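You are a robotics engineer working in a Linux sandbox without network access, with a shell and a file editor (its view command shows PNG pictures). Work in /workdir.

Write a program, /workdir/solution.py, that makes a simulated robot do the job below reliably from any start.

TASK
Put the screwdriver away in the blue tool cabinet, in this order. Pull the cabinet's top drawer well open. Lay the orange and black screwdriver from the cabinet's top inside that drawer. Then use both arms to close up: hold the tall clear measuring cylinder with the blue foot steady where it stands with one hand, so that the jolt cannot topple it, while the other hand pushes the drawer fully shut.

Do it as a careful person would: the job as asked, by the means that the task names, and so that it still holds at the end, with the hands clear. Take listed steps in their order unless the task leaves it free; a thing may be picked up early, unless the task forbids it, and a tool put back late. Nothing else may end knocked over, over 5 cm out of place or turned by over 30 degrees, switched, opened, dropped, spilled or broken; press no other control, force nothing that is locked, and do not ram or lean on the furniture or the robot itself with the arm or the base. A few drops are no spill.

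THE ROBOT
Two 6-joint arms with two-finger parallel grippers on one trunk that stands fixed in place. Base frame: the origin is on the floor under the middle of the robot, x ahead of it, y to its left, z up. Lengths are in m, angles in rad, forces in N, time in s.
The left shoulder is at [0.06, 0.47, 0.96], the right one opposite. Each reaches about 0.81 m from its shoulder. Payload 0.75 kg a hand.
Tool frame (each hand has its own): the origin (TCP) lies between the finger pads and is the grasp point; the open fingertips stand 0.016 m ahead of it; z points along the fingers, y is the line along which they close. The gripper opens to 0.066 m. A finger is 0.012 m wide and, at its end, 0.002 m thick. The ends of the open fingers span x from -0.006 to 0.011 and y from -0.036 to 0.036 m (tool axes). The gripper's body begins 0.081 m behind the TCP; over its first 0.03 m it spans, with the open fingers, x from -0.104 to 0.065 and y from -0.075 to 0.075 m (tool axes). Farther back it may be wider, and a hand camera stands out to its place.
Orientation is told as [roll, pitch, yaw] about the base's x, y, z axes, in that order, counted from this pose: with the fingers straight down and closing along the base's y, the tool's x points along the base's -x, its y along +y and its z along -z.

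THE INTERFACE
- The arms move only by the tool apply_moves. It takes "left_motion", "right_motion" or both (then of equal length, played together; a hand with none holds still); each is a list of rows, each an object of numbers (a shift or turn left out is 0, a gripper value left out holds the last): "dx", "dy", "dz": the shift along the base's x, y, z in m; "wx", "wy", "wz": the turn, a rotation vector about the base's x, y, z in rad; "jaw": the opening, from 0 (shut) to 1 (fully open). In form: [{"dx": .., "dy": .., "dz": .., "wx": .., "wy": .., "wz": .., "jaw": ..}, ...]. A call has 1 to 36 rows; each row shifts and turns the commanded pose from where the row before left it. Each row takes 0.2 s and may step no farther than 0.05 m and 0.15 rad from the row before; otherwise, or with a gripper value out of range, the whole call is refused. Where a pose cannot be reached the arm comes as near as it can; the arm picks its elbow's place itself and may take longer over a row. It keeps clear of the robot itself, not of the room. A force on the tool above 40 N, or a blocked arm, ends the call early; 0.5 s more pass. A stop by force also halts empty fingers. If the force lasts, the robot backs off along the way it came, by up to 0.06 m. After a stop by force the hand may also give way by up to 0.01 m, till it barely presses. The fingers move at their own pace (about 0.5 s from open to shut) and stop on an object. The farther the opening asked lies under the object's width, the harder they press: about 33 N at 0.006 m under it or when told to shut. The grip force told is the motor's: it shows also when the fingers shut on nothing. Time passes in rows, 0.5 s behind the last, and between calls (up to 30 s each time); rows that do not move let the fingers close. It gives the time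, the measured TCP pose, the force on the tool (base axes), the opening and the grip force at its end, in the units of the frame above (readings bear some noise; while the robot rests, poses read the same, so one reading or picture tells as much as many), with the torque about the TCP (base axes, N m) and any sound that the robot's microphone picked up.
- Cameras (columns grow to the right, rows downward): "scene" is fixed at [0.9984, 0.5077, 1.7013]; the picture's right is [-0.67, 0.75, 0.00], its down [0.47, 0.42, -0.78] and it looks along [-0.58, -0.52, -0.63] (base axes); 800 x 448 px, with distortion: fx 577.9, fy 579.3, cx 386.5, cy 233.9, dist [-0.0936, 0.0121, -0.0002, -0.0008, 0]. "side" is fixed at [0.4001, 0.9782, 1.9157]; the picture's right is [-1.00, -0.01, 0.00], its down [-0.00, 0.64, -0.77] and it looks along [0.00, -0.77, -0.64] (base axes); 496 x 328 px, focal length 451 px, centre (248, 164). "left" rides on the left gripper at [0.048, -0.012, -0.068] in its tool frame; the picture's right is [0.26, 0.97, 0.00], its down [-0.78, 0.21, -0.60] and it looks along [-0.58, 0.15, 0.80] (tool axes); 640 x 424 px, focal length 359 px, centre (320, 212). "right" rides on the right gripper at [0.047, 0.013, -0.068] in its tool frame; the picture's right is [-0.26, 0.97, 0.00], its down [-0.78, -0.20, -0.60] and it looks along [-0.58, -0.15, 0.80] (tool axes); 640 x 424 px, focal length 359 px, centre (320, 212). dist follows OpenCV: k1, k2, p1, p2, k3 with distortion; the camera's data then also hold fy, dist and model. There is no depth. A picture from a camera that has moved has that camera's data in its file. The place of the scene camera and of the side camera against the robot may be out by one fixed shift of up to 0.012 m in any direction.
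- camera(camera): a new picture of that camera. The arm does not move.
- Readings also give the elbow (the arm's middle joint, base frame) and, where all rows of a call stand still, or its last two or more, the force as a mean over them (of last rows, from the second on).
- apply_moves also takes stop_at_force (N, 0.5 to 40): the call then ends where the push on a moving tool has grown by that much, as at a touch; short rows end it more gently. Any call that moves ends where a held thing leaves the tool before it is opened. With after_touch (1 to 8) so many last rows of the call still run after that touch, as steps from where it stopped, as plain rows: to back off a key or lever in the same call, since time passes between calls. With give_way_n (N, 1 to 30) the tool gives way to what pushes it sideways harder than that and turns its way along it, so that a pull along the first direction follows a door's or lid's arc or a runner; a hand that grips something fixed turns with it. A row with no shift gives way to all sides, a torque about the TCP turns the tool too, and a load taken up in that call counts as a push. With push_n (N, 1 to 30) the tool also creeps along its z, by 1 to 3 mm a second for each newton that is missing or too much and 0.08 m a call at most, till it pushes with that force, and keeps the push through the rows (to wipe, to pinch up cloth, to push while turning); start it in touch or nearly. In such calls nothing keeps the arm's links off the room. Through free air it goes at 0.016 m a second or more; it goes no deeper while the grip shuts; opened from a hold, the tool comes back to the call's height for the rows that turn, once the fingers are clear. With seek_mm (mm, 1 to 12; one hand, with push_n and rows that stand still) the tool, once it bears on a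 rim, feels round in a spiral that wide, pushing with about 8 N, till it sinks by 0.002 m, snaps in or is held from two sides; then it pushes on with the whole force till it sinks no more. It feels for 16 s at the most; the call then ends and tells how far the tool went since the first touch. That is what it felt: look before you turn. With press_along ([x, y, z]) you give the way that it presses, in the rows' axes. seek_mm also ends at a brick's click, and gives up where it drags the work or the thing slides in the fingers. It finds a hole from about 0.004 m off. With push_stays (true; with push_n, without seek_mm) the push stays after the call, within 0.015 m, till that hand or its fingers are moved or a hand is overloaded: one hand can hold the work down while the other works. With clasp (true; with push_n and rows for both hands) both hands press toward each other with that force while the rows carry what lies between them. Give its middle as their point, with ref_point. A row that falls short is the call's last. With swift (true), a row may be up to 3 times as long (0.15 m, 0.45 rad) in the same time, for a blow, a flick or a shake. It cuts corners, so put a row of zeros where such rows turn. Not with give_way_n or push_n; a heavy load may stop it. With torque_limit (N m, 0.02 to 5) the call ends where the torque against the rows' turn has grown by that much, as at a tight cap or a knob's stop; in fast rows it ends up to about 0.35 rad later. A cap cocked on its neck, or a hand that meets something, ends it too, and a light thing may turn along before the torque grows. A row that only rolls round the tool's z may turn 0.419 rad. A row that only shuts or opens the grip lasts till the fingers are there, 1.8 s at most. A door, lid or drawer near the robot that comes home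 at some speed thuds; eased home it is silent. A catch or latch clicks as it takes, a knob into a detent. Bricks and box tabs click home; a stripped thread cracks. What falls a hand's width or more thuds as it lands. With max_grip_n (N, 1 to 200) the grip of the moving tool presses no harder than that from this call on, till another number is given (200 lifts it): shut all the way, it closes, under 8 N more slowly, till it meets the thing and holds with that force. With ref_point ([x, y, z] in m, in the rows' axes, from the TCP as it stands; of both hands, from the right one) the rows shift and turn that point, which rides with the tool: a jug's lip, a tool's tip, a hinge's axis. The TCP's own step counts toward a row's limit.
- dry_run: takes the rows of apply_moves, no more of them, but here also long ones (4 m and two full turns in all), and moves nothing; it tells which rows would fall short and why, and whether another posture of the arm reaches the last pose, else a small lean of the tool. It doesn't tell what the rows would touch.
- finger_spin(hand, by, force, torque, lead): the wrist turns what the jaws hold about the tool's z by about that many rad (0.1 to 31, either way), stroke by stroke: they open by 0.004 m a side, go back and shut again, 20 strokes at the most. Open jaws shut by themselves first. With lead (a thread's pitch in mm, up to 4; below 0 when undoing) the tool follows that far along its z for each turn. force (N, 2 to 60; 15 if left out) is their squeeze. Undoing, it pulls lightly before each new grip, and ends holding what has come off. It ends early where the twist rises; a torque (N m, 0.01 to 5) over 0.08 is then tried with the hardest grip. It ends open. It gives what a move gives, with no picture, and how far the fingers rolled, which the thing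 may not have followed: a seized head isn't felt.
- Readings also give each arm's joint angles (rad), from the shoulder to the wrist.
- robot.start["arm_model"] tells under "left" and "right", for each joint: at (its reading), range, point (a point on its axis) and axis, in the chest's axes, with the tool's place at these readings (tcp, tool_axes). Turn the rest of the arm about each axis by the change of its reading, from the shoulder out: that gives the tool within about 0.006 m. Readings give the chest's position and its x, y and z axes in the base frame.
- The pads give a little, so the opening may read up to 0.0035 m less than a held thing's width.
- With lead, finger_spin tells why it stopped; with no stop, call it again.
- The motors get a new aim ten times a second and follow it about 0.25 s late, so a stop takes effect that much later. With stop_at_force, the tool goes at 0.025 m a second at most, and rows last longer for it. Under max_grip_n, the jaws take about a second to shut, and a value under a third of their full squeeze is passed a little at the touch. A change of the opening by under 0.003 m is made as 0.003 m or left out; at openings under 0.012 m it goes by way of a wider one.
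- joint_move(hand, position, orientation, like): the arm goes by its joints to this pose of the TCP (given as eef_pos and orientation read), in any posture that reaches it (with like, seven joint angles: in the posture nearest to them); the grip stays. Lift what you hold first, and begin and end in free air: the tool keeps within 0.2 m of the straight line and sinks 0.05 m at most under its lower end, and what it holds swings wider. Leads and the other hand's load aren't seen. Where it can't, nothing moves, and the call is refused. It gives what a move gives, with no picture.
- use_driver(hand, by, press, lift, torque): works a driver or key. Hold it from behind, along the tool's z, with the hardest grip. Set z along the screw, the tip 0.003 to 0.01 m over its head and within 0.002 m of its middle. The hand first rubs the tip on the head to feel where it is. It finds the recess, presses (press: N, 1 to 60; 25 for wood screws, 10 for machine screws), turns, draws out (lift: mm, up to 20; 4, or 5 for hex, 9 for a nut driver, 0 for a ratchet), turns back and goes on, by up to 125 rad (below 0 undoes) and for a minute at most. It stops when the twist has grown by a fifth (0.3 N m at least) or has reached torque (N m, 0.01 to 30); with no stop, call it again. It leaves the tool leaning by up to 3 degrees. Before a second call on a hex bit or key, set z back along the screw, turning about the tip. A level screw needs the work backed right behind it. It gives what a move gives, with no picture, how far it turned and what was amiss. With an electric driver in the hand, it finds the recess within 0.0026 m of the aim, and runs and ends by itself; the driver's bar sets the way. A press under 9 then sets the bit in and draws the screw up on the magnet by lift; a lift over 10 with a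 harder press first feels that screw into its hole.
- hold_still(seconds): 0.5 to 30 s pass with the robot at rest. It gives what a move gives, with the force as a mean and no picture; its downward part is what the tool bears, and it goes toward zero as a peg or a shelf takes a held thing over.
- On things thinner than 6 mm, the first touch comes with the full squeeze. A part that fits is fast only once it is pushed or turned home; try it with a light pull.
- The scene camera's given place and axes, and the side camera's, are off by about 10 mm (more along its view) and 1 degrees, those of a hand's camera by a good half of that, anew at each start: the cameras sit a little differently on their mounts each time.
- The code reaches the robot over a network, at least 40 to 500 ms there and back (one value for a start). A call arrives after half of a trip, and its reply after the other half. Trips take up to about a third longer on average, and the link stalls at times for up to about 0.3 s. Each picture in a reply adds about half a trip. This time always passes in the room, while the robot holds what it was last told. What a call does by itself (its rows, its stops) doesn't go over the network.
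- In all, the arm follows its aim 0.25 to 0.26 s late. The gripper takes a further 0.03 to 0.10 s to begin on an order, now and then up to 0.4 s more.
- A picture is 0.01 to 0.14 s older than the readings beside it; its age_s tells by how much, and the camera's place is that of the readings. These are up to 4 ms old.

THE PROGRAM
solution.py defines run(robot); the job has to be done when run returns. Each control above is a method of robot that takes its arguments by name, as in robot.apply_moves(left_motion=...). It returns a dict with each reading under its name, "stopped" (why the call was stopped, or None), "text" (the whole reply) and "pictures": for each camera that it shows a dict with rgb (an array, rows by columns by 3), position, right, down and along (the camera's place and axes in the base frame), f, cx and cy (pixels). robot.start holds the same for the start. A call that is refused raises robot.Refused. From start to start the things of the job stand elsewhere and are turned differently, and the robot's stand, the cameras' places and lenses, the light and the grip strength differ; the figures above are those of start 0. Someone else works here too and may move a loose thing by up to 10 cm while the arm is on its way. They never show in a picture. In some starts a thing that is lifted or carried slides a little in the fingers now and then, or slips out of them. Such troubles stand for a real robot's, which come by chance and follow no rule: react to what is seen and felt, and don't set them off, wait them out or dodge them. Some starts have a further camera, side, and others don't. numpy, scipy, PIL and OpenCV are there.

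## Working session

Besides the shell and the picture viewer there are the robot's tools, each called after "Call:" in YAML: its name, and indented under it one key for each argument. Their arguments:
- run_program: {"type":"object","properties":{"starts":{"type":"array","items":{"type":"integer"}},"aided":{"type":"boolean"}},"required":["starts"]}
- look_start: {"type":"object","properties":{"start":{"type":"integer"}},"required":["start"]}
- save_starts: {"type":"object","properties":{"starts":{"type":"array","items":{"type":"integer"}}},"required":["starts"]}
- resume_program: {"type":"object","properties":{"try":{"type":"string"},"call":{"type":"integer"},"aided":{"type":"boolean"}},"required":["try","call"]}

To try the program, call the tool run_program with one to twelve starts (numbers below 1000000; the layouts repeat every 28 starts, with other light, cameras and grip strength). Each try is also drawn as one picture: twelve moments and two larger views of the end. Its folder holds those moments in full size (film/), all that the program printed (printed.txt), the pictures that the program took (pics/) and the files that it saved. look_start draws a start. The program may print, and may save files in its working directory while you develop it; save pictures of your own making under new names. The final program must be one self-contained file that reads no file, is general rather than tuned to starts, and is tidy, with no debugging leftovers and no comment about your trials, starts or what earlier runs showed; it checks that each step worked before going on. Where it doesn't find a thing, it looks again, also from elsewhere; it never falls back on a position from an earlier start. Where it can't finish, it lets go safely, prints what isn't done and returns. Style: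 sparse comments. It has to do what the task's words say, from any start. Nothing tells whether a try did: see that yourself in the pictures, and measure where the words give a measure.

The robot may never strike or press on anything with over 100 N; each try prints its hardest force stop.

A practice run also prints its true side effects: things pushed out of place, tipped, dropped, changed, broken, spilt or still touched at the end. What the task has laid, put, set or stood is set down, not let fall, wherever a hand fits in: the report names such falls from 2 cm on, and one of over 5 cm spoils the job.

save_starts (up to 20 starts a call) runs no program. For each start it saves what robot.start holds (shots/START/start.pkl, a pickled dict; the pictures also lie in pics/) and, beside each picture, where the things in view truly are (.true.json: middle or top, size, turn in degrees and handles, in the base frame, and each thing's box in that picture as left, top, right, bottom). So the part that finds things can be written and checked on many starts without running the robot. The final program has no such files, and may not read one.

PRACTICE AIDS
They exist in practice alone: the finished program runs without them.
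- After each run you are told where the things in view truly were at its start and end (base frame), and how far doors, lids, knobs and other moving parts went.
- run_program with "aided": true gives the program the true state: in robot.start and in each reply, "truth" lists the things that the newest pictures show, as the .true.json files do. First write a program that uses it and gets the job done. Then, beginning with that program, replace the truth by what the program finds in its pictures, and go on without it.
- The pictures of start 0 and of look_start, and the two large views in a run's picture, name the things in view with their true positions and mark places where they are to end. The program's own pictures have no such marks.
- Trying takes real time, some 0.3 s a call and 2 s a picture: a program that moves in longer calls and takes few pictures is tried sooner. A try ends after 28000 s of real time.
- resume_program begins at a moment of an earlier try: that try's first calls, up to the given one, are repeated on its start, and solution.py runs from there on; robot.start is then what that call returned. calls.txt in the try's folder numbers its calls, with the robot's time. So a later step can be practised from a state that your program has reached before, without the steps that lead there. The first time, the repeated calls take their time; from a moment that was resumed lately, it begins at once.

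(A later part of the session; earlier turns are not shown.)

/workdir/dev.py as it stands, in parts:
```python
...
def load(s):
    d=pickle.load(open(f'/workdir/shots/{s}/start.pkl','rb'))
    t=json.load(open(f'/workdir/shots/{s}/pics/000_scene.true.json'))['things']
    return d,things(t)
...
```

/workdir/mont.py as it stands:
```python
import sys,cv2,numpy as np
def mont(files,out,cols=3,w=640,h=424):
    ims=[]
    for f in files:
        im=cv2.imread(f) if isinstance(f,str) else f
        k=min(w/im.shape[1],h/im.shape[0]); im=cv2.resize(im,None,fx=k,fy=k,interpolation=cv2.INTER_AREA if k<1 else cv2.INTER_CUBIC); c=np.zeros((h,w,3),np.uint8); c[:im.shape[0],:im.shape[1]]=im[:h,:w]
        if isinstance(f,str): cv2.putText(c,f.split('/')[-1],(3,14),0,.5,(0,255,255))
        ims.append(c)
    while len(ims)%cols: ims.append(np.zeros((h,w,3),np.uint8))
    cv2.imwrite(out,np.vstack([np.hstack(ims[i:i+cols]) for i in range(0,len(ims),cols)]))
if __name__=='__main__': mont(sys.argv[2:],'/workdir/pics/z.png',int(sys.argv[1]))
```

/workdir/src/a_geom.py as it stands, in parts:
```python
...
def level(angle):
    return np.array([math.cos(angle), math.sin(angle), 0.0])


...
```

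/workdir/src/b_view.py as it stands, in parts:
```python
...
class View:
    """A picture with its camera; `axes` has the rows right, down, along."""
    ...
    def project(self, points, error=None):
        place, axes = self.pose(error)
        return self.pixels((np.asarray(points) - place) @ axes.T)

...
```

```bash
cd /workdir; cat exp/base.py; cat testalign.py; cat dev.py
```

```text
import math, pickle, time
import numpy as np, cv2
from scipy.spatial.transform import Rotation as Rot
DOWN = np.diag([-1., 1., -1.])
Z = np.array([0, 0, 1.])
SH = {'left': np.array([.06, .47, .96]), 'right': np.array([.06, -.47, .96])}
SG = {'left': -1, 'right': 1}
L1, L2, L3, OFF = .3058, .3, .1997, .1962
def rz(a): c, s = math.cos(a), math.sin(a); return np.array([[c, -s, 0], [s, c, 0], [0, 0, 1.]])
def ry(a): c, s = math.cos(a), math.sin(a); return np.array([[c, 0, s], [0, 1., 0], [-s, 0, c]])
def unit(v): v = np.asarray(v, float); return v / np.linalg.norm(v)
def wrap(a): return (a + np.pi) % (2 * np.pi) - np.pi
def tool(head, pitch, roll=0.): return rz(head) @ ry(np.pi / 2 + pitch) @ rz(roll)
def ik(hand, p, R, flip=False):
    w = p - L3 * R[:, 2] - SH[hand]; s = SG[hand]
    h = math.atan2(w[1], w[0]); r = math.hypot(w[0], w[1]); d = math.hypot(r, w[2])
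    if not .06 < d < L1 + L2: return None
    t = math.atan2(r, w[2])
    a = t - math.acos((L1 * L1 + d * d - L2 * L2) / (2 * L1 * d)); b = t + math.acos((L2 * L2 + d * d - L1 * L1) / (2 * L2 * d))
    M = (rz(h) @ ry(b)).T @ R
    q5 = math.acos(np.clip(M[2, 2], -1, 1)); q4 = math.atan2(M[1, 2], M[0, 2]); q6 = math.atan2(M[2, 1], -M[2, 0])
    if flip: q5, q4, q6 = -q5, wrap(q4 + np.pi), wrap(q6 + np.pi)
    return np.array([s * h, a - OFF, 0, b - a + OFF, s * q4, q5, s * q6])
def euler(R): return Rot.from_matrix(R @ DOWN).as_euler('xyz')
class Bot:
    def __init__(s, robot):
        s.r = robot; s.last = robot.start; s.log = []; s.rec('start', robot.start)
    def rec(s, tag, rep):
        s.last = rep if 'left_eef_pos' in rep else s.last
        s.log.append((tag, dict(rep)))
    def save(s): pickle.dump(s.log, open('log.pkl', 'wb'))
    def pose(s, h): return np.array(s.last[h + '_eef_pos']), Rot.from_euler('xyz', s.last[h + '_orientation']).as_matrix() @ DOWN
    def show(s, tag, h):
        l = s.last; print(tag, h, 't', l['time'], l[h + '_eef_pos'], l[h + '_orientation'], 'F', l[h + '_wrist_force'], 'w', l[h + '_width'], l[h + '_grip_force'], 'q', l[h + '_joint angles'], 'STOP', l['stopped'], list(l.get('pictures', {})))
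    def rows(s, h, d, w=(0, 0, 0), jaw=None, step=.04, turn=.12, still=0, tag='mv', **kw):
        d = np.array(d, float); w = np.array(w, float)
        n = max(1, math.ceil(np.linalg.norm(d) / step), math.ceil(np.linalg.norm(w) / turn))
        row = dict(zip(('dx', 'dy', 'dz', 'wx', 'wy', 'wz'), map(float, np.r_[d, w] / n)))
        if jaw is not None: row['jaw'] = jaw
        rows = [row] * n + [{'dx': 0.}] * still
        for i in range(0, len(rows), 36):
            s.rec(tag, s.r.apply_moves(**{h + '_motion': rows[i:i + 36]}, **kw))
            if s.last['stopped']: break
        s.show(tag, h)
        return s.last
    def go(s, h, p, R, **kw):
        p0, R0 = s.pose(h)
        return s.rows(h, p - p0, Rot.from_matrix(R @ R0.T).as_rotvec(), **kw)
    def jm(s, h, p, R, flip=False, tag='jm'):
        q = ik(h, p, R, flip); print('  want', np.round(p, 4), np.round(euler(R), 3), None if q is None else q.round(3))
        s.rec(tag, s.r.joint_move(hand=h, position=[float(v) for v in p], orientation=[float(v) for v in euler(R)], like=[float(v) for v in q])); s.show(tag, h)
    def cam(s, c, tag=None):
        rep = s.r.camera(camera=c); s.rec(tag or 'cam_' + c, rep); return rep['pictures'][c]
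def truth(rep):
    t = rep['truth']; t = t['things'] if isinstance(t, dict) else t
    return dict(dr=[x for x in t if 'drawer' in x['name']][0], sd=[x for x in t if 'screw' in x['name']][0], cy=[x for x in t if 'cyl' in x['name']][0])
def cabf(T):
    h = np.array(T['dr']['handles'][0]); a = unit(T['dr']['axis']); u = np.array([-a[1], a[0], 0])
    return h - a * T['dr']['now'], a, u
D = np.radians
import glob,pickle,sys,time,copy
exec(''.join(open(f'src/{f}.py').read() for f in('a_geom','b_view','c_cab')))
import dev
from mont import mont
DOWN=np.diag([-1.,1,-1])
def draw(v,cab):
    im=np.ascontiguousarray(v.rgb[...,::-1].astype(np.uint8)); im[v.free<.5]//=2
    for p in v.project(cab.to_base(cab.rim_edges(v.place)[0])): cv2.circle(im,tuple(int(round(k)) for k in p),1,(0,255,255),-1)
    return im
def inv(p,st,c):
    v=View(p); R=Rotation.from_euler('xyz',st[c+'_orientation']).as_matrix()@DOWN
    return R.T@(v.place-st[c+'_eef_pos']),v.axes@R
def handview(p,nom,true,w):
    v=View(p); R=v.axes.T@nom[1]; tcp=v.place-R@nom[0]
    v.place=tcp+R@true[0]; v.axes=true[1]@R.T; v.pivot=tcp; v.spread=np.array([.006]*3+[3*DEG]*3); mask_fingers(v,tcp,R,w); v.R=R
    return v
if __name__=='__main__':
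  bad=[];out=[]
  for d in sorted(glob.glob('runs/006_*'))+sorted(glob.glob('runs/007_*')):
    L=pickle.load(open(d+'/log.pkl','rb')); st=L[0][1]; h,a,u=dev.cab(dev.things(st['truth'])); cab=Cabinet(h[0],h[1],bearing(a))
    nom={c:inv(st['pictures'][c],st,c) for c in('left','right')}; true={}
    for t,r in L:
        if 'left_eef_pos' in r: last=r
        if t=='fing':
            (c,p),=r['pictures'].items(); v=View(p); v.place,v.axes=nom[c]; v.pivot=v.place; ok=calibrate_mount(v,.066); true[c]=v.pose()
            if not ok: print(d,c,'no mount')
    k=0
    for t,r in L:
        if 'left_eef_pos' in r: last=r
        if t=='pic':
            (c,p),=r['pictures'].items(); v=handview(p,nom[c],true[c],.066); t0=time.time(); ok=align(v,cab); k+=1
            tr=trace_rim(v,cab,3); n=np.sum(abs(rim_misfit(v,v.error,cab,tr))<1.5)
            hd=rot_z(bearing(v.pivot-[.06,.47 if c=='left' else -.47,0]))
            out.append((d,k,c,ok,n,tr[3],v.error[:3]@hd*1000,v.error[3:]@hd/DEG))
            if d[-3:] in('t26','t43','rt1') or d[5:8]=='007' : print(d[5:],k,c,ok,n,int(tr[3]),(v.error[:3]@hd*1000).round(1),(v.error[3:]@hd/DEG).round(1),round(time.time()-t0,2))
            if not ok: bad.append(draw(v,cab))
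  E=np.array([np.r_[o[6],o[7]] for o in out if o[3]]); print(len(out),len(E),E.mean(0).round(1),E.std(0).round(1),abs(E).max(0).round(1))
  if bad: mont(bad[:12],'pics/z.png',4,480,318)
import numpy as np, cv2, pickle, json
def load(s):
    d=pickle.load(open(f'/workdir/shots/{s}/start.pkl','rb'))
    t=json.load(open(f'/workdir/shots/{s}/pics/000_scene.true.json'))['things']
    return d,things(t)
def things(t):
    return dict(dr=[x for x in t if 'drawer' in x['name']][0],sd=[x for x in t if 'screw' in x['name']][0],cy=[x for x in t if 'cyl' in x['name']][0])
def proj(p,P):
    P=np.asarray(P,float); R=np.array([p['right'],p['down'],p['along']])
    q=(P-np.array(p['position']))@R.T
    x=q[...,0]/q[...,2]; y=q[...,1]/q[...,2]
    if 'dist' in p:
        k1,k2,p1,p2,k3=p['dist']; r2=x*x+y*y; g=1+k1*r2+k2*r2**2+k3*r2**3
        x,y=x*g+2*p1*x*y+p2*(r2+2*x*x), y*g+p1*(r2+2*y*y)+2*p2*x*y
    return np.stack([p['cx']+p['f']*x,p['cy']+p.get('fy',p['f'])*y],-1)
def cab(T):
    h=np.array(T['dr']['handles'][0]); a=np.array(T['dr']['axis']); a/=np.linalg.norm(a); u=np.array([-a[1],a[0],0])
    h=h-a*T['dr']['now']
    return h,a,u
def rect(p,o,e1,e2,r1,r2,res):
    A,B=np.meshgrid(np.arange(r1[0],r1[1],res),np.arange(r2[0],r2[1],res))
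    uv=proj(p,o+A[...,None]*e1+B[...,None]*e2).astype(np.float32)
    return cv2.remap(np.ascontiguousarray(p['rgb'][...,::-1]),uv[...,0],uv[...,1],cv2.INTER_LINEAR)
def grid(im,r1,r2,res,step=0.1):
    for v in np.arange(np.ceil(r1[0]/step)*step,r1[1],step):
        x=int(round((v-r1[0])/res)); cv2.line(im,(x,0),(x,im.shape[0]),(0,200,200),1); cv2.putText(im,f'{v:.2f}',(x+2,12),0,.4,(0,255,255))
    for v in np.arange(np.ceil(r2[0]/step)*step,r2[1],step):
        y=int(round((v-r2[0])/res)); cv2.line(im,(0,y),(im.shape[1],y),(0,200,200),1); cv2.putText(im,f'{v:.2f}',(2,y-2),0,.4,(0,255,255))
    return im
```

View /workdir/start0/pics/000_scene.png

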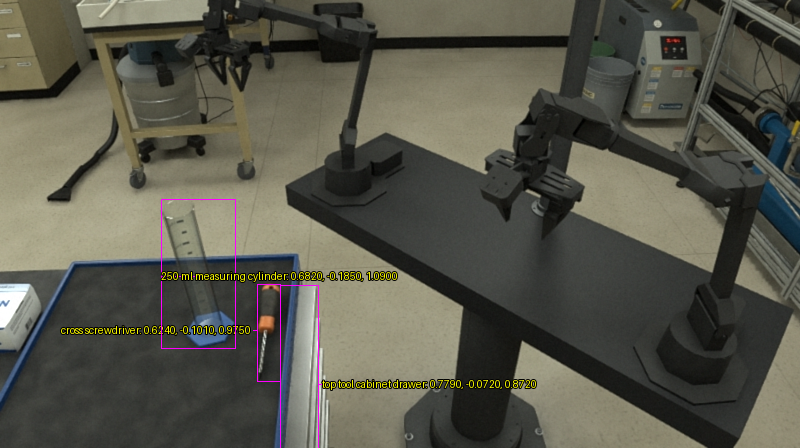

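```bash
cd /workdir; cat tab.py; python3 tab.py | head -50; cat shots/0/pics/000_scene.true.json; cat exp/e7.py; ls exp runs
```

```text
import json,pickle,numpy as np,glob,os
for s in range(40):
    t=json.load(open(f'shots/{s}/pics/000_scene.true.json'))['things']
    d=pickle.load(open(f'shots/{s}/start.pkl','rb'))
    T={x['name']:x for x in t}
    dr=T['top tool cabinet drawer']; sd=[x for x in t if 'screw' in x['name']][0]; cy=[x for x in t if 'cyl' in x['name']][0]
    ax=np.array(dr['axis'][:2]); ax/=np.linalg.norm(ax); u=np.array([-ax[1],ax[0]]); h=np.array(dr['handles'][0])
    def rel(p): p=np.array(p[:2])-h[:2]; return f"({p@ax:.3f},{p@u:.3f})"
    print(s,len(t),'h',h,'ax',round(np.degrees(np.arctan2(ax[1],ax[0]))),dr['shut_open'][1],'| sd',sd['centre'],sd['yaw'],'hd',rel(sd['handles'][0]),rel(sd['centre']),'| cy',cy['centre'],rel(cy['centre']),cy['yaw'],'|',d['pictures']['scene']['position'].round(2), 'side' in d['pictures'], d['left_eef_pos'],d['right_eef_pos'])
0 3 h [0.663 0.044 0.912] ax 135 0.375 | sd [0.624, -0.101, 0.975] 45.0 hd (-0.075,0.187) (-0.075,0.130) | cy [0.682, -0.185, 1.09] (-0.175,0.148) 0.0 | [1.   0.51 1.7 ] True [0.3041, 0.1821, 1.163] [0.2659, -0.644, 1.1554]
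1 3 h [ 0.593 -0.027  0.912] ax 135 0.375 | sd [0.499, -0.204, 0.975] 49.0 hd (-0.062,0.249) (-0.059,0.192) | cy [0.622, -0.392, 1.09] (-0.279,0.238) 3.0 | [0.9  0.73 1.71] True [0.3004, 0.4704, 1.1588] [0.2562, -0.1366, 1.1632]
2 3 h [0.522 0.115 0.912] ax 135 0.375 | sd [0.624, -0.068, 0.975] 139.0 hd (-0.257,0.054) (-0.202,0.057) | cy [0.544, -0.318, 1.09] (-0.322,0.291) -119.0 | [1.   0.61 1.62] True [0.2924, 0.2006, 1.1628] [0.3001, -0.4699, 1.1583]
3 3 h [ 0.593 -0.027  0.912] ax 135 0.375 | sd [0.667, -0.03, 0.975] 45.0 hd (-0.055,0.006) (-0.054,-0.050) | cy [0.735, -0.336, 1.09] (-0.319,0.118) -23.0 | [0.77 0.55 1.7 ] True [0.2773, 0.0856, 1.1624] [0.2466, -0.6638, 1.1534]
4 3 h [0.593 0.044 0.912] ax 135 0.375 | sd [0.607, -0.108, 0.975] -124.0 hd (-0.106,0.042) (-0.117,0.098) | cy [0.745, -0.251, 1.09] (-0.316,0.101) -62.0 | [0.5  0.72 1.87] True [0.2626, 0.1244, 1.1616] [0.2662, -0.116, 1.1627]
5 3 h [ 0.593 -0.027  0.912] ax 135 0.375 | sd [0.57, -0.191, 0.975] -123.0 hd (-0.087,0.077) (-0.100,0.132) | cy [0.647, -0.312, 1.09] (-0.240,0.163) -68.0 | [1.04 0.7  1.68] True [0.2784, 0.0841, 1.1624] [0.2996, -0.189, 1.1629]
6 3 h [ 0.593 -0.027  0.912] ax 135 0.375 | sd [0.642, -0.18, 0.975] -179.0 hd (-0.181,0.033) (-0.143,0.074) | cy [0.621, -0.409, 1.09] (-0.290,0.250) 24.0 | [0.29 0.83 1.6 ] True [0.2768, 0.0896, 1.1615] [0.3073, -0.1773, 1.1627]
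7 3 h [0.593 0.115 0.912] ax 135 0.375 | sd [0.624, -0.028, 0.975] 51.0 hd (-0.129,0.135) (-0.123,0.079) | cy [0.598, -0.221, 1.09] (-0.241,0.234) 25.0 | [0.41 0.82 1.63] True [0.2552, 0.1389, 1.1625] [0.3003, -0.4699, 1.1577]
8 3 h [0.522 0.115 0.912] ax 135 0.375 | sd [0.517, -0.052, 0.975] -131.0 hd (-0.110,0.065) (-0.115,0.122) | cy [0.593, -0.273, 1.09] (-0.325,0.224) 55.0 | [0.94 0.73 1.71] True [0.2977, 0.1933, 1.1626] [0.2764, -0.0887, 1.162]
9 3 h [0.593 0.115 0.912] ax 135 0.375 | sd [0.612, 0.03, 0.975] -140.0 hd (-0.078,-0.009) (-0.074,0.047) | cy [0.59, -0.146, 1.09] (-0.182,0.187) 133.0 | [0.23 1.42 2.05] True [0.2954, 0.1961, 1.163] [0.3006, -0.4702, 1.158]
10 3 h [ 0.593 -0.027  0.912] ax 135 0.375 | sd [0.699, -0.146, 0.975] 89.0 hd (-0.197,0.050) (-0.159,0.009) | cy [0.545, -0.339, 1.09] (-0.187,0.255) 4.0 | [0.47 0.58 1.76] True [0.2688, 0.1097, 1.1626] [0.2379, -0.6721, 1.156]
11 3 h [ 0.593 -0.027  0.912] ax 135 0.375 | sd [0.643, -0.22, 0.975] -107.0 hd (-0.145,0.052) (-0.172,0.101) | cy [0.675, -0.407, 1.09] (-0.327,0.211) 16.0 | [0.81 0.54 1.93] True [0.277, 0.0877, 1.1621] [0.3016, -0.1868, 1.1626]
12 3 h [0.522 0.114 0.912] ax 135 0.375 | sd [0.617, -0.116, 0.975] 130.0 hd (-0.286,0.101) (-0.230,0.095) | cy [0.537, -0.294, 1.09] (-0.299,0.278) 49.0 | [1.2  0.89 1.87] True [0.2598, 0.1288, 1.1624] [0.2753, -0.0923, 1.1623]
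13 3 h [ 0.593 -0.027  0.912] ax 135 0.375 | sd [0.605, -0.208, 0.975] -65.0 hd (-0.083,0.100) (-0.136,0.120) | cy [0.716, -0.362, 1.09] (-0.324,0.150) -93.0 | [0.76 0.65 1.68] True [0.3006, 0.4699, 1.1586] [0.2336, -0.6758, 1.1538]
14 3 h [0.593 0.044 0.912] ax 135 0.375 | sd [0.749, -0.207, 0.975] 153.0 hd (-0.342,0.050) (-0.288,0.067) | cy [0.677, -0.385, 1.09] (-0.363,0.244) -17.0 | [0.37 0.86 2.18] True [0.2687, 0.1103, 1.1617] [0.2596, -0.13, 1.1627]
15 3 h [0.663 0.114 0.912] ax 135 0.375 | sd [0.655, -0.065, 0.975] 19.0 hd (-0.096,0.184) (-0.121,0.132) | cy [0.659, -0.265, 1.09] (-0.265,0.271) 28.0 | [0.98 0.65 1.67] True [0.2552, 0.1384, 1.1627] [0.2752, -0.6325, 1.1548]
16 3 h [0.522 0.185 0.912] ax 135 0.375 | sd [0.61, 0.107, 0.975] -91.0 hd (-0.078,-0.047) (-0.117,-0.007) | cy [0.572, -0.218, 1.09] (-0.320,0.250) -112.0 | [0.29 1.16 1.87] True [0.2826, 0.2131, 1.1889] [0.3006, -0.4699, 1.1584]
17 3 h [0.522 0.115 0.912] ax 135 0.375 | sd [0.607, 0.035, 0.975] 10.0 hd (-0.083,0.042) (-0.117,-0.004) | cy [0.701, -0.276, 1.09] (-0.403,0.150) -53.0 | [0.54 0.72 1.78] True [0.2898, 0.2052, 1.1631] [0.3005, -0.4703, 1.1582]
18 3 h [0.522 0.115 0.912] ax 135 0.375 | sd [0.524, -0.033, 0.975] 67.0 hd (-0.127,0.156) (-0.106,0.103) | cy [0.684, -0.231, 1.09] (-0.359,0.130) -163.0 | [1.   1.   1.78] True [0.3036, 0.1828, 1.1624] [0.3002, -0.4698, 1.158]
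19 3 h [ 0.593 -0.027  0.912] ax 135 0.375 | sd [0.613, -0.129, 0.975] 43.0 hd (-0.085,0.115) (-0.086,0.058) | cy [0.637, -0.366, 1.09] (-0.271,0.209) -133.0 | [0.5  0.72 1.82] True [0.2686, 0.1111, 1.1628] [0.2949, -0.1969, 1.1628]
20 3 h [ 0.593 -0.027  0.912] ax 135 0.375 | sd [0.54, -0.294, 0.975] -79.0 hd (-0.105,0.195) (-0.151,0.226) | cy [0.677, -0.424, 1.09] (-0.340,0.221) 37.0 | [0.33 0.57 1.93] True [0.3003, 0.4696, 1.1611] [0.2542, -0.1402, 1.1627]
21 3 h [ 0.593 -0.027  0.912] ax 135 0.375 | sd [0.666, -0.173, 0.975] 11.0 hd (-0.123,0.098) (-0.155,0.052) | cy [0.597, -0.344, 1.09] (-0.227,0.221) -71.0 | [1.52 0.65 1.81] True [0.279, 0.0816, 1.1611] [0.2572, -0.1334, 1.1625]
22 3 h [ 0.593 -0.027  0.912] ax 135 0.375 | sd [0.606, -0.2, 0.975] 93.0 hd (-0.174,0.151) (-0.132,0.113) | cy [0.565, -0.37, 1.09] (-0.223,0.262) 131.0 | [1.08 0.4  1.84] True [0.2727, 0.1006, 1.1619] [0.3083, -0.1747, 1.1628]
23 3 h [ 0.593 -0.027  0.912] ax 135 0.375 | sd [0.576, -0.248, 0.975] -91.0 hd (-0.104,0.128) (-0.144,0.168) | cy [0.731, -0.362, 1.09] (-0.334,0.139) -115.0 | [0.8  0.71 1.82] True [0.2784, 0.0826, 1.1618] [0.3079, -0.1751, 1.1629]
24 3 h [0.593 0.044 0.912] ax 135 0.375 | sd [0.624, -0.042, 0.975] -148.0 hd (-0.095,-0.016) (-0.083,0.039) | cy [0.613, -0.244, 1.09] (-0.218,0.190) 90.0 | [1.09 0.68 1.99] True [0.2622, 0.1244, 1.1623] [0.2676, -0.6421, 1.1552]
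25 3 h [0.593 0.044 0.912] ax 135 0.375 | sd [0.553, -0.1, 0.975] 45.0 hd (-0.074,0.187) (-0.074,0.130) | cy [0.617, -0.184, 1.09] (-0.178,0.144) 114.0 | [0.69 1.19 1.86] True [0.2649, 0.1193, 1.1627] [0.2697, -0.1074, 1.1615]
26 3 h [0.628 0.079 0.912] ax 135 0.375 | sd [0.651, -0.092, 0.975] 116.0 hd (-0.191,0.123) (-0.137,0.105) | cy [0.662, -0.277, 1.09] (-0.276,0.228) -121.0 | [0.37 0.84 1.72] True [0.261, 0.1277, 1.1623] [0.2671, -0.113, 1.1618]
27 3 h [ 0.593 -0.027  0.912] ax 135 0.375 | sd [0.544, -0.228, 0.975] -152.0 hd (-0.125,0.122) (-0.107,0.177) | cy [0.665, -0.35, 1.09] (-0.279,0.177) 32.0 | [0.73 0.75 1.79] True [0.2779, 0.0856, 1.1619] [0.2538, -0.1398, 1.163]
28 3 h [0.663 0.044 0.912] ax 135 0.375 | sd [0.624, -0.101, 0.975] 45.0 hd (-0.075,0.187) (-0.075,0.130) | cy [0.682, -0.185, 1.09] (-0.175,0.148) 0.0 | [0.25 0.63 1.83] True [0.2577, 0.134, 1.1625] [0.2716, -0.1032, 1.1626]
29 3 h [ 0.593 -0.027  0.912] ax 135 0.375 | sd [0.499, -0.204, 0.975] 49.0 hd (-0.062,0.249) (-0.059,0.192) | cy [0.622, -0.392, 1.09] (-0.279,0.238) 3.0 | [1.13 0.61 1.65] True [0.2787, 0.0819, 1.1617] [0.2846, -0.2112, 1.1638]
30 3 h [0.522 0.115 0.912] ax 135 0.375 | sd [0.624, -0.068, 0.975] 139.0 hd (-0.257,0.054) (-0.202,0.057) | cy [0.544, -0.318, 1.09] (-0.322,0.291) -119.0 | [0.98 0.58 1.76] True [0.2929, 0.1996, 1.1626] [0.2679, -0.1114, 1.1623]
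31 3 h [ 0.593 -0.027  0.912] ax 135 0.375 | sd [0.667, -0.03, 0.975] 45.0 hd (-0.055,0.006) (-0.054,-0.050) | cy [0.735, -0.336, 1.09] (-0.319,0.118) -23.0 | [0.86 0.9  1.79] True [0.2685, 0.1103, 1.1629] [0.2468, -0.6637, 1.154]
32 3 h [0.593 0.044 0.912] ax 135 0.375 | sd [0.607, -0.108, 0.975] -124.0 hd (-0.106,0.042) (-0.117,0.098) | cy [0.745, -0.251, 1.09] (-0.316,0.101) -62.0 | [0.83 0.94 2.1 ] True [0.2578, 0.1336, 1.1621] [0.265, -0.118, 1.1626]
33 3 h [ 0.593 -0.027  0.912] ax 135 0.375 | sd [0.57, -0.191, 0.975] -123.0 hd (-0.087,0.077) (-0.100,0.132) | cy [0.647, -0.312, 1.09] (-0.240,0.163) -68.0 | [0.08 0.88 1.89] True [0.2685, 0.1111, 1.1628] [0.2377, -0.673, 1.1545]
34 3 h [ 0.593 -0.027  0.912] ax 135 0.375 | sd [0.642, -0.18, 0.975] -179.0 hd (-0.181,0.033) (-0.143,0.074) | cy [0.621, -0.409, 1.09] (-0.290,0.250) 24.0 | [1.29 0.84 1.85] True [0.2766, 0.09, 1.1614] [0.301, -0.1861, 1.1627]
35 3 h [0.593 0.114 0.912] ax 135 0.375 | sd [0.624, -0.028, 0.975] 51.0 hd (-0.129,0.134) (-0.122,0.078) | cy [0.597, -0.221, 1.09] (-0.240,0.234) 25.0 | [0.34 0.75 1.83] True [0.2937, 0.1991, 1.1627] [0.2788, -0.0817, 1.1614]
36 3 h [0.522 0.114 0.912] ax 135 0.375 | sd [0.517, -0.052, 0.975] -131.0 hd (-0.110,0.064) (-0.114,0.121) | cy [0.592, -0.273, 1.09] (-0.323,0.224) 55.0 | [0.66 0.82 1.77] True [0.298, 0.1925, 1.1622] [0.2728, -0.099, 1.1622]
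37 3 h [0.593 0.115 0.912] ax 135 0.375 | sd [0.612, 0.03, 0.975] -140.0 hd (-0.078,-0.009) (-0.074,0.047) | cy [0.59, -0.146, 1.09] (-0.182,0.187) 133.0 | [0.29 0.7  1.75] True [0.3049, 0.1813, 1.1623] [0.3005, -0.4702, 1.1581]
38 3 h [ 0.593 -0.027  0.912] ax 135 0.375 | sd [0.699, -0.146, 0.975] 89.0 hd (-0.198,0.049) (-0.159,0.009) | cy [0.545, -0.339, 1.09] (-0.187,0.255) 4.0 | [1.12 0.54 1.7 ] True [0.3003, 0.4702, 1.1604] [0.2549, -0.1382, 1.1627]
39 3 h [ 0.593 -0.027  0.912] ax 135 0.375 | sd [0.643, -0.22, 0.975] -107.0 hd (-0.145,0.052) (-0.172,0.101) | cy [0.675, -0.407, 1.09] (-0.327,0.211) 16.0 | [1.05 0.81 2.08] True [0.3007, 0.4694, 1.161] [0.2855, -0.2107, 1.1626]
{"time_s": 0.0, "things": [{"name": "top tool cabinet drawer", "centre": [0.779, -0.072, 0.872], "handles": [[0.663, 0.044, 0.912]], "moves": "slides", "axis": [-0.71, 0.71, 0.0], "now": 0.0, "shut_open": [0.0, 0.375], "box": [280, 285, 318, 480]}, {"name": "cross screwdriver", "centre": [0.624, -0.101, 0.975], "size": [0.204, 0.034, 0.031], "yaw": 45.0, "tilt": 0, "foot_top_z": [0.96, 0.991], "handles": [[0.584, -0.141, 0.975]], "box": [257, 284, 280, 381]}, {"name": "250 ml measuring cylinder", "centre": [0.682, -0.185, 1.09], "size": [0.086, 0.074, 0.26], "yaw": 0.0, "tilt": 0, "foot_top_z": [0.96, 1.22], "box": [161, 199, 235, 348]}]}def run(robot):
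    b = Bot(robot); b.show = lambda *a: None
    np.set_printoptions(precision=1, suppress=True, linewidth=200)
    try:
        H = 'right'; e = np.array([math.cos(D(-70)), math.sin(D(-70)), 0]); n = np.cross(Z, e)
        for r, pitch in ((.69, 40), (.62, 60), (.45, 80)):
            c = SH[H] + e * r; c[2] = 1.04; R = tool(D(-70), D(pitch))
            def rep(tag):
                p, _ = b.pose(H); q = ik(H, c, R)
                print(f'{tag:10s} t {b.last["time"]:5.1f} err', np.array([(p - c) @ e, (p - c) @ n, (p - c)[2]]) * 1000, 'dq', (np.array(b.last[H + '_joint angles']) - q)[[0, 1, 3, 4, 5, 6]] * 1000, 'F', np.array([np.dot(b.last[H + '_wrist_force'], v) for v in (e, n, Z)]), b.last['stopped'])
            b.jm(H, c + Z * .04, R); b.jm(H, c, R); rep('jm')
            b.rec('h', robot.hold_still(seconds=1)); rep('hold')
            for d, k in ((-Z * .01, 3), (Z * .01, 4), (-Z * .004, 3), (-e * .01, 2), (e * .01, 2), (n * .01, 2), (-n * .01, 2)):
                for i in range(k):
                    c = c + d; b.rows(H, d, step=.005); rep(str(np.array([d @ e, d @ n, d[2]]) * 1000))
            b.rec('h', robot.hold_still(seconds=2)); rep('hold')
    finally:
        b.save()
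exp:
base.py
e1.py
e2.py
e3.py
e4.py
e5.py
e6.py
e7.py

runs:
003_start16
004_start16
005_start16
006_start1
006_start14
006_start2
006_start26
006_start3
006_start40
006_start43
006_start9
007_start0
007_start10
007_start11
007_start12
007_start13
007_start15
007_start16
007_start4
007_start5
007_start6
007_start7
007_start8
008_start16
009_start16
```

```bash
cd /workdir; cat > peek.py <<'EOF'
import pickle,sys
exec(''.join(open(f'src/{f}.py').read() for f in('a_geom','b_view','c_cab')))
from mont import mont
H=pickle.load(open('handviews.pkl','rb'))
print(len(H),H[0][3].keys())
def mk(h):
    v=View(h[2]); v.__dict__.update(h[3]); v.free=h[4].astype(np.float32); return v
L=[]
for i,h in enumerate(H):
    v=mk(h); T=h[6]; p=np.array(T['sd']['handles'][0]); d=np.linalg.norm(v.place-p); uv=v.project(p)
    if 30<uv[0]<610 and 30<uv[1]<400: L.append((d,i))
L.sort(); print([(round(d,2),i) for d,i in L])
ims=[]
for d,i in L[:12]:
    v=mk(H[i]); T=H[i][6]; p=np.array(T['sd']['handles'][0]); uv=v.project(p+.03*level(T['sd']['yaw']*DEG))
    im=np.ascontiguousarray(v.rgb[...,::-1].astype(np.uint8)); s=.1*359/d
    M=np.array([[200/s,0,200-uv[0]*200/s],[0,200/s,150-uv[1]*200/s]])
    ims.append(cv2.warpAffine(im,M,(400,300)))
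mont(ims,'pics/z.png',4,400,300)
print({tuple(h[6]['sd']['size']) for h in H})
EOF
python3 peek.py
```

```text
101 dict_keys(['place', 'axes', 'pivot', 'error', 'spread'])
[(np.float64(0.29), 75), (np.float64(0.32), 1), (np.float64(0.34), 2), (np.float64(0.37), 47), (np.float64(0.38), 0), (np.float64(0.4), 74), (np.float64(0.41), 60), (np.float64(0.41), 27), (np.float64(0.41), 59), (np.float64(0.42), 61), (np.float64(0.43), 52), (np.float64(0.44), 41), (np.float64(0.44), 40), (np.float64(0.45), 51), (np.float64(0.45), 50), (np.float64(0.45), 32), (np.float64(0.45), 37), (np.float64(0.46), 42), (np.float64(0.46), 22), (np.float64(0.46), 85), (np.float64(0.46), 56), (np.float64(0.46), 23), (np.float64(0.46), 30), (np.float64(0.46), 76), (np.float64(0.46), 31), (np.float64(0.47), 21), (np.float64(0.47), 77), (np.float64(0.47), 46), (np.float64(0.47), 90), (np.float64(0.47), 65), (np.float64(0.49), 83), (np.float64(0.49), 87), (np.float64(0.49), 93), (np.float64(0.5), 97), (np.float64(0.51), 14), (np.float64(0.51), 26), (np.float64(0.51), 81), (np.float64(0.51), 58), (np.float64(0.52), 99), (np.float64(0.53), 69), (np.float64(0.53), 100), (np.float64(0.53), 49), (np.float64(0.53), 95), (np.float64(0.54), 13), (np.float64(0.54), 79), (np.float64(0.55), 48), (np.float64(0.55), 39), (np.float64(0.55), 29), (np.float64(0.55), 36), (np.float64(0.55), 91), (np.float64(0.55), 55), (np.float64(0.55), 67), (np.float64(0.56), 20), (np.float64(0.56), 71), (np.float64(0.57), 11), (np.float64(0.57), 73), (np.float64(0.58), 12), (np.float64(0.59), 18), (np.float64(0.59), 98), (np.float64(0.59), 28), (np.float64(0.6), 88), (np.float64(0.62), 92), (np.float64(0.63), 78), (np.float64(0.63), 45), (np.float64(0.63), 10), (np.float64(0.63), 94), (np.float64(0.64), 57), (np.float64(0.64), 86),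 (np.float64(0.64), 38), (np.float64(0.64), 64), (np.float64(0.64), 9), (np.float64(0.65), 68), (np.float64(0.66), 89), (np.float64(0.67), 25), (np.float64(0.68), 82), (np.float64(0.68), 84), (np.float64(0.68), 17), (np.float64(0.71), 96), (np.float64(0.71), 54), (np.float64(0.72), 35), (np.float64(0.72), 80), (np.float64(0.77), 19), (np.float64(0.84), 16)]
{(0.204, 0.034, 0.031)}
```

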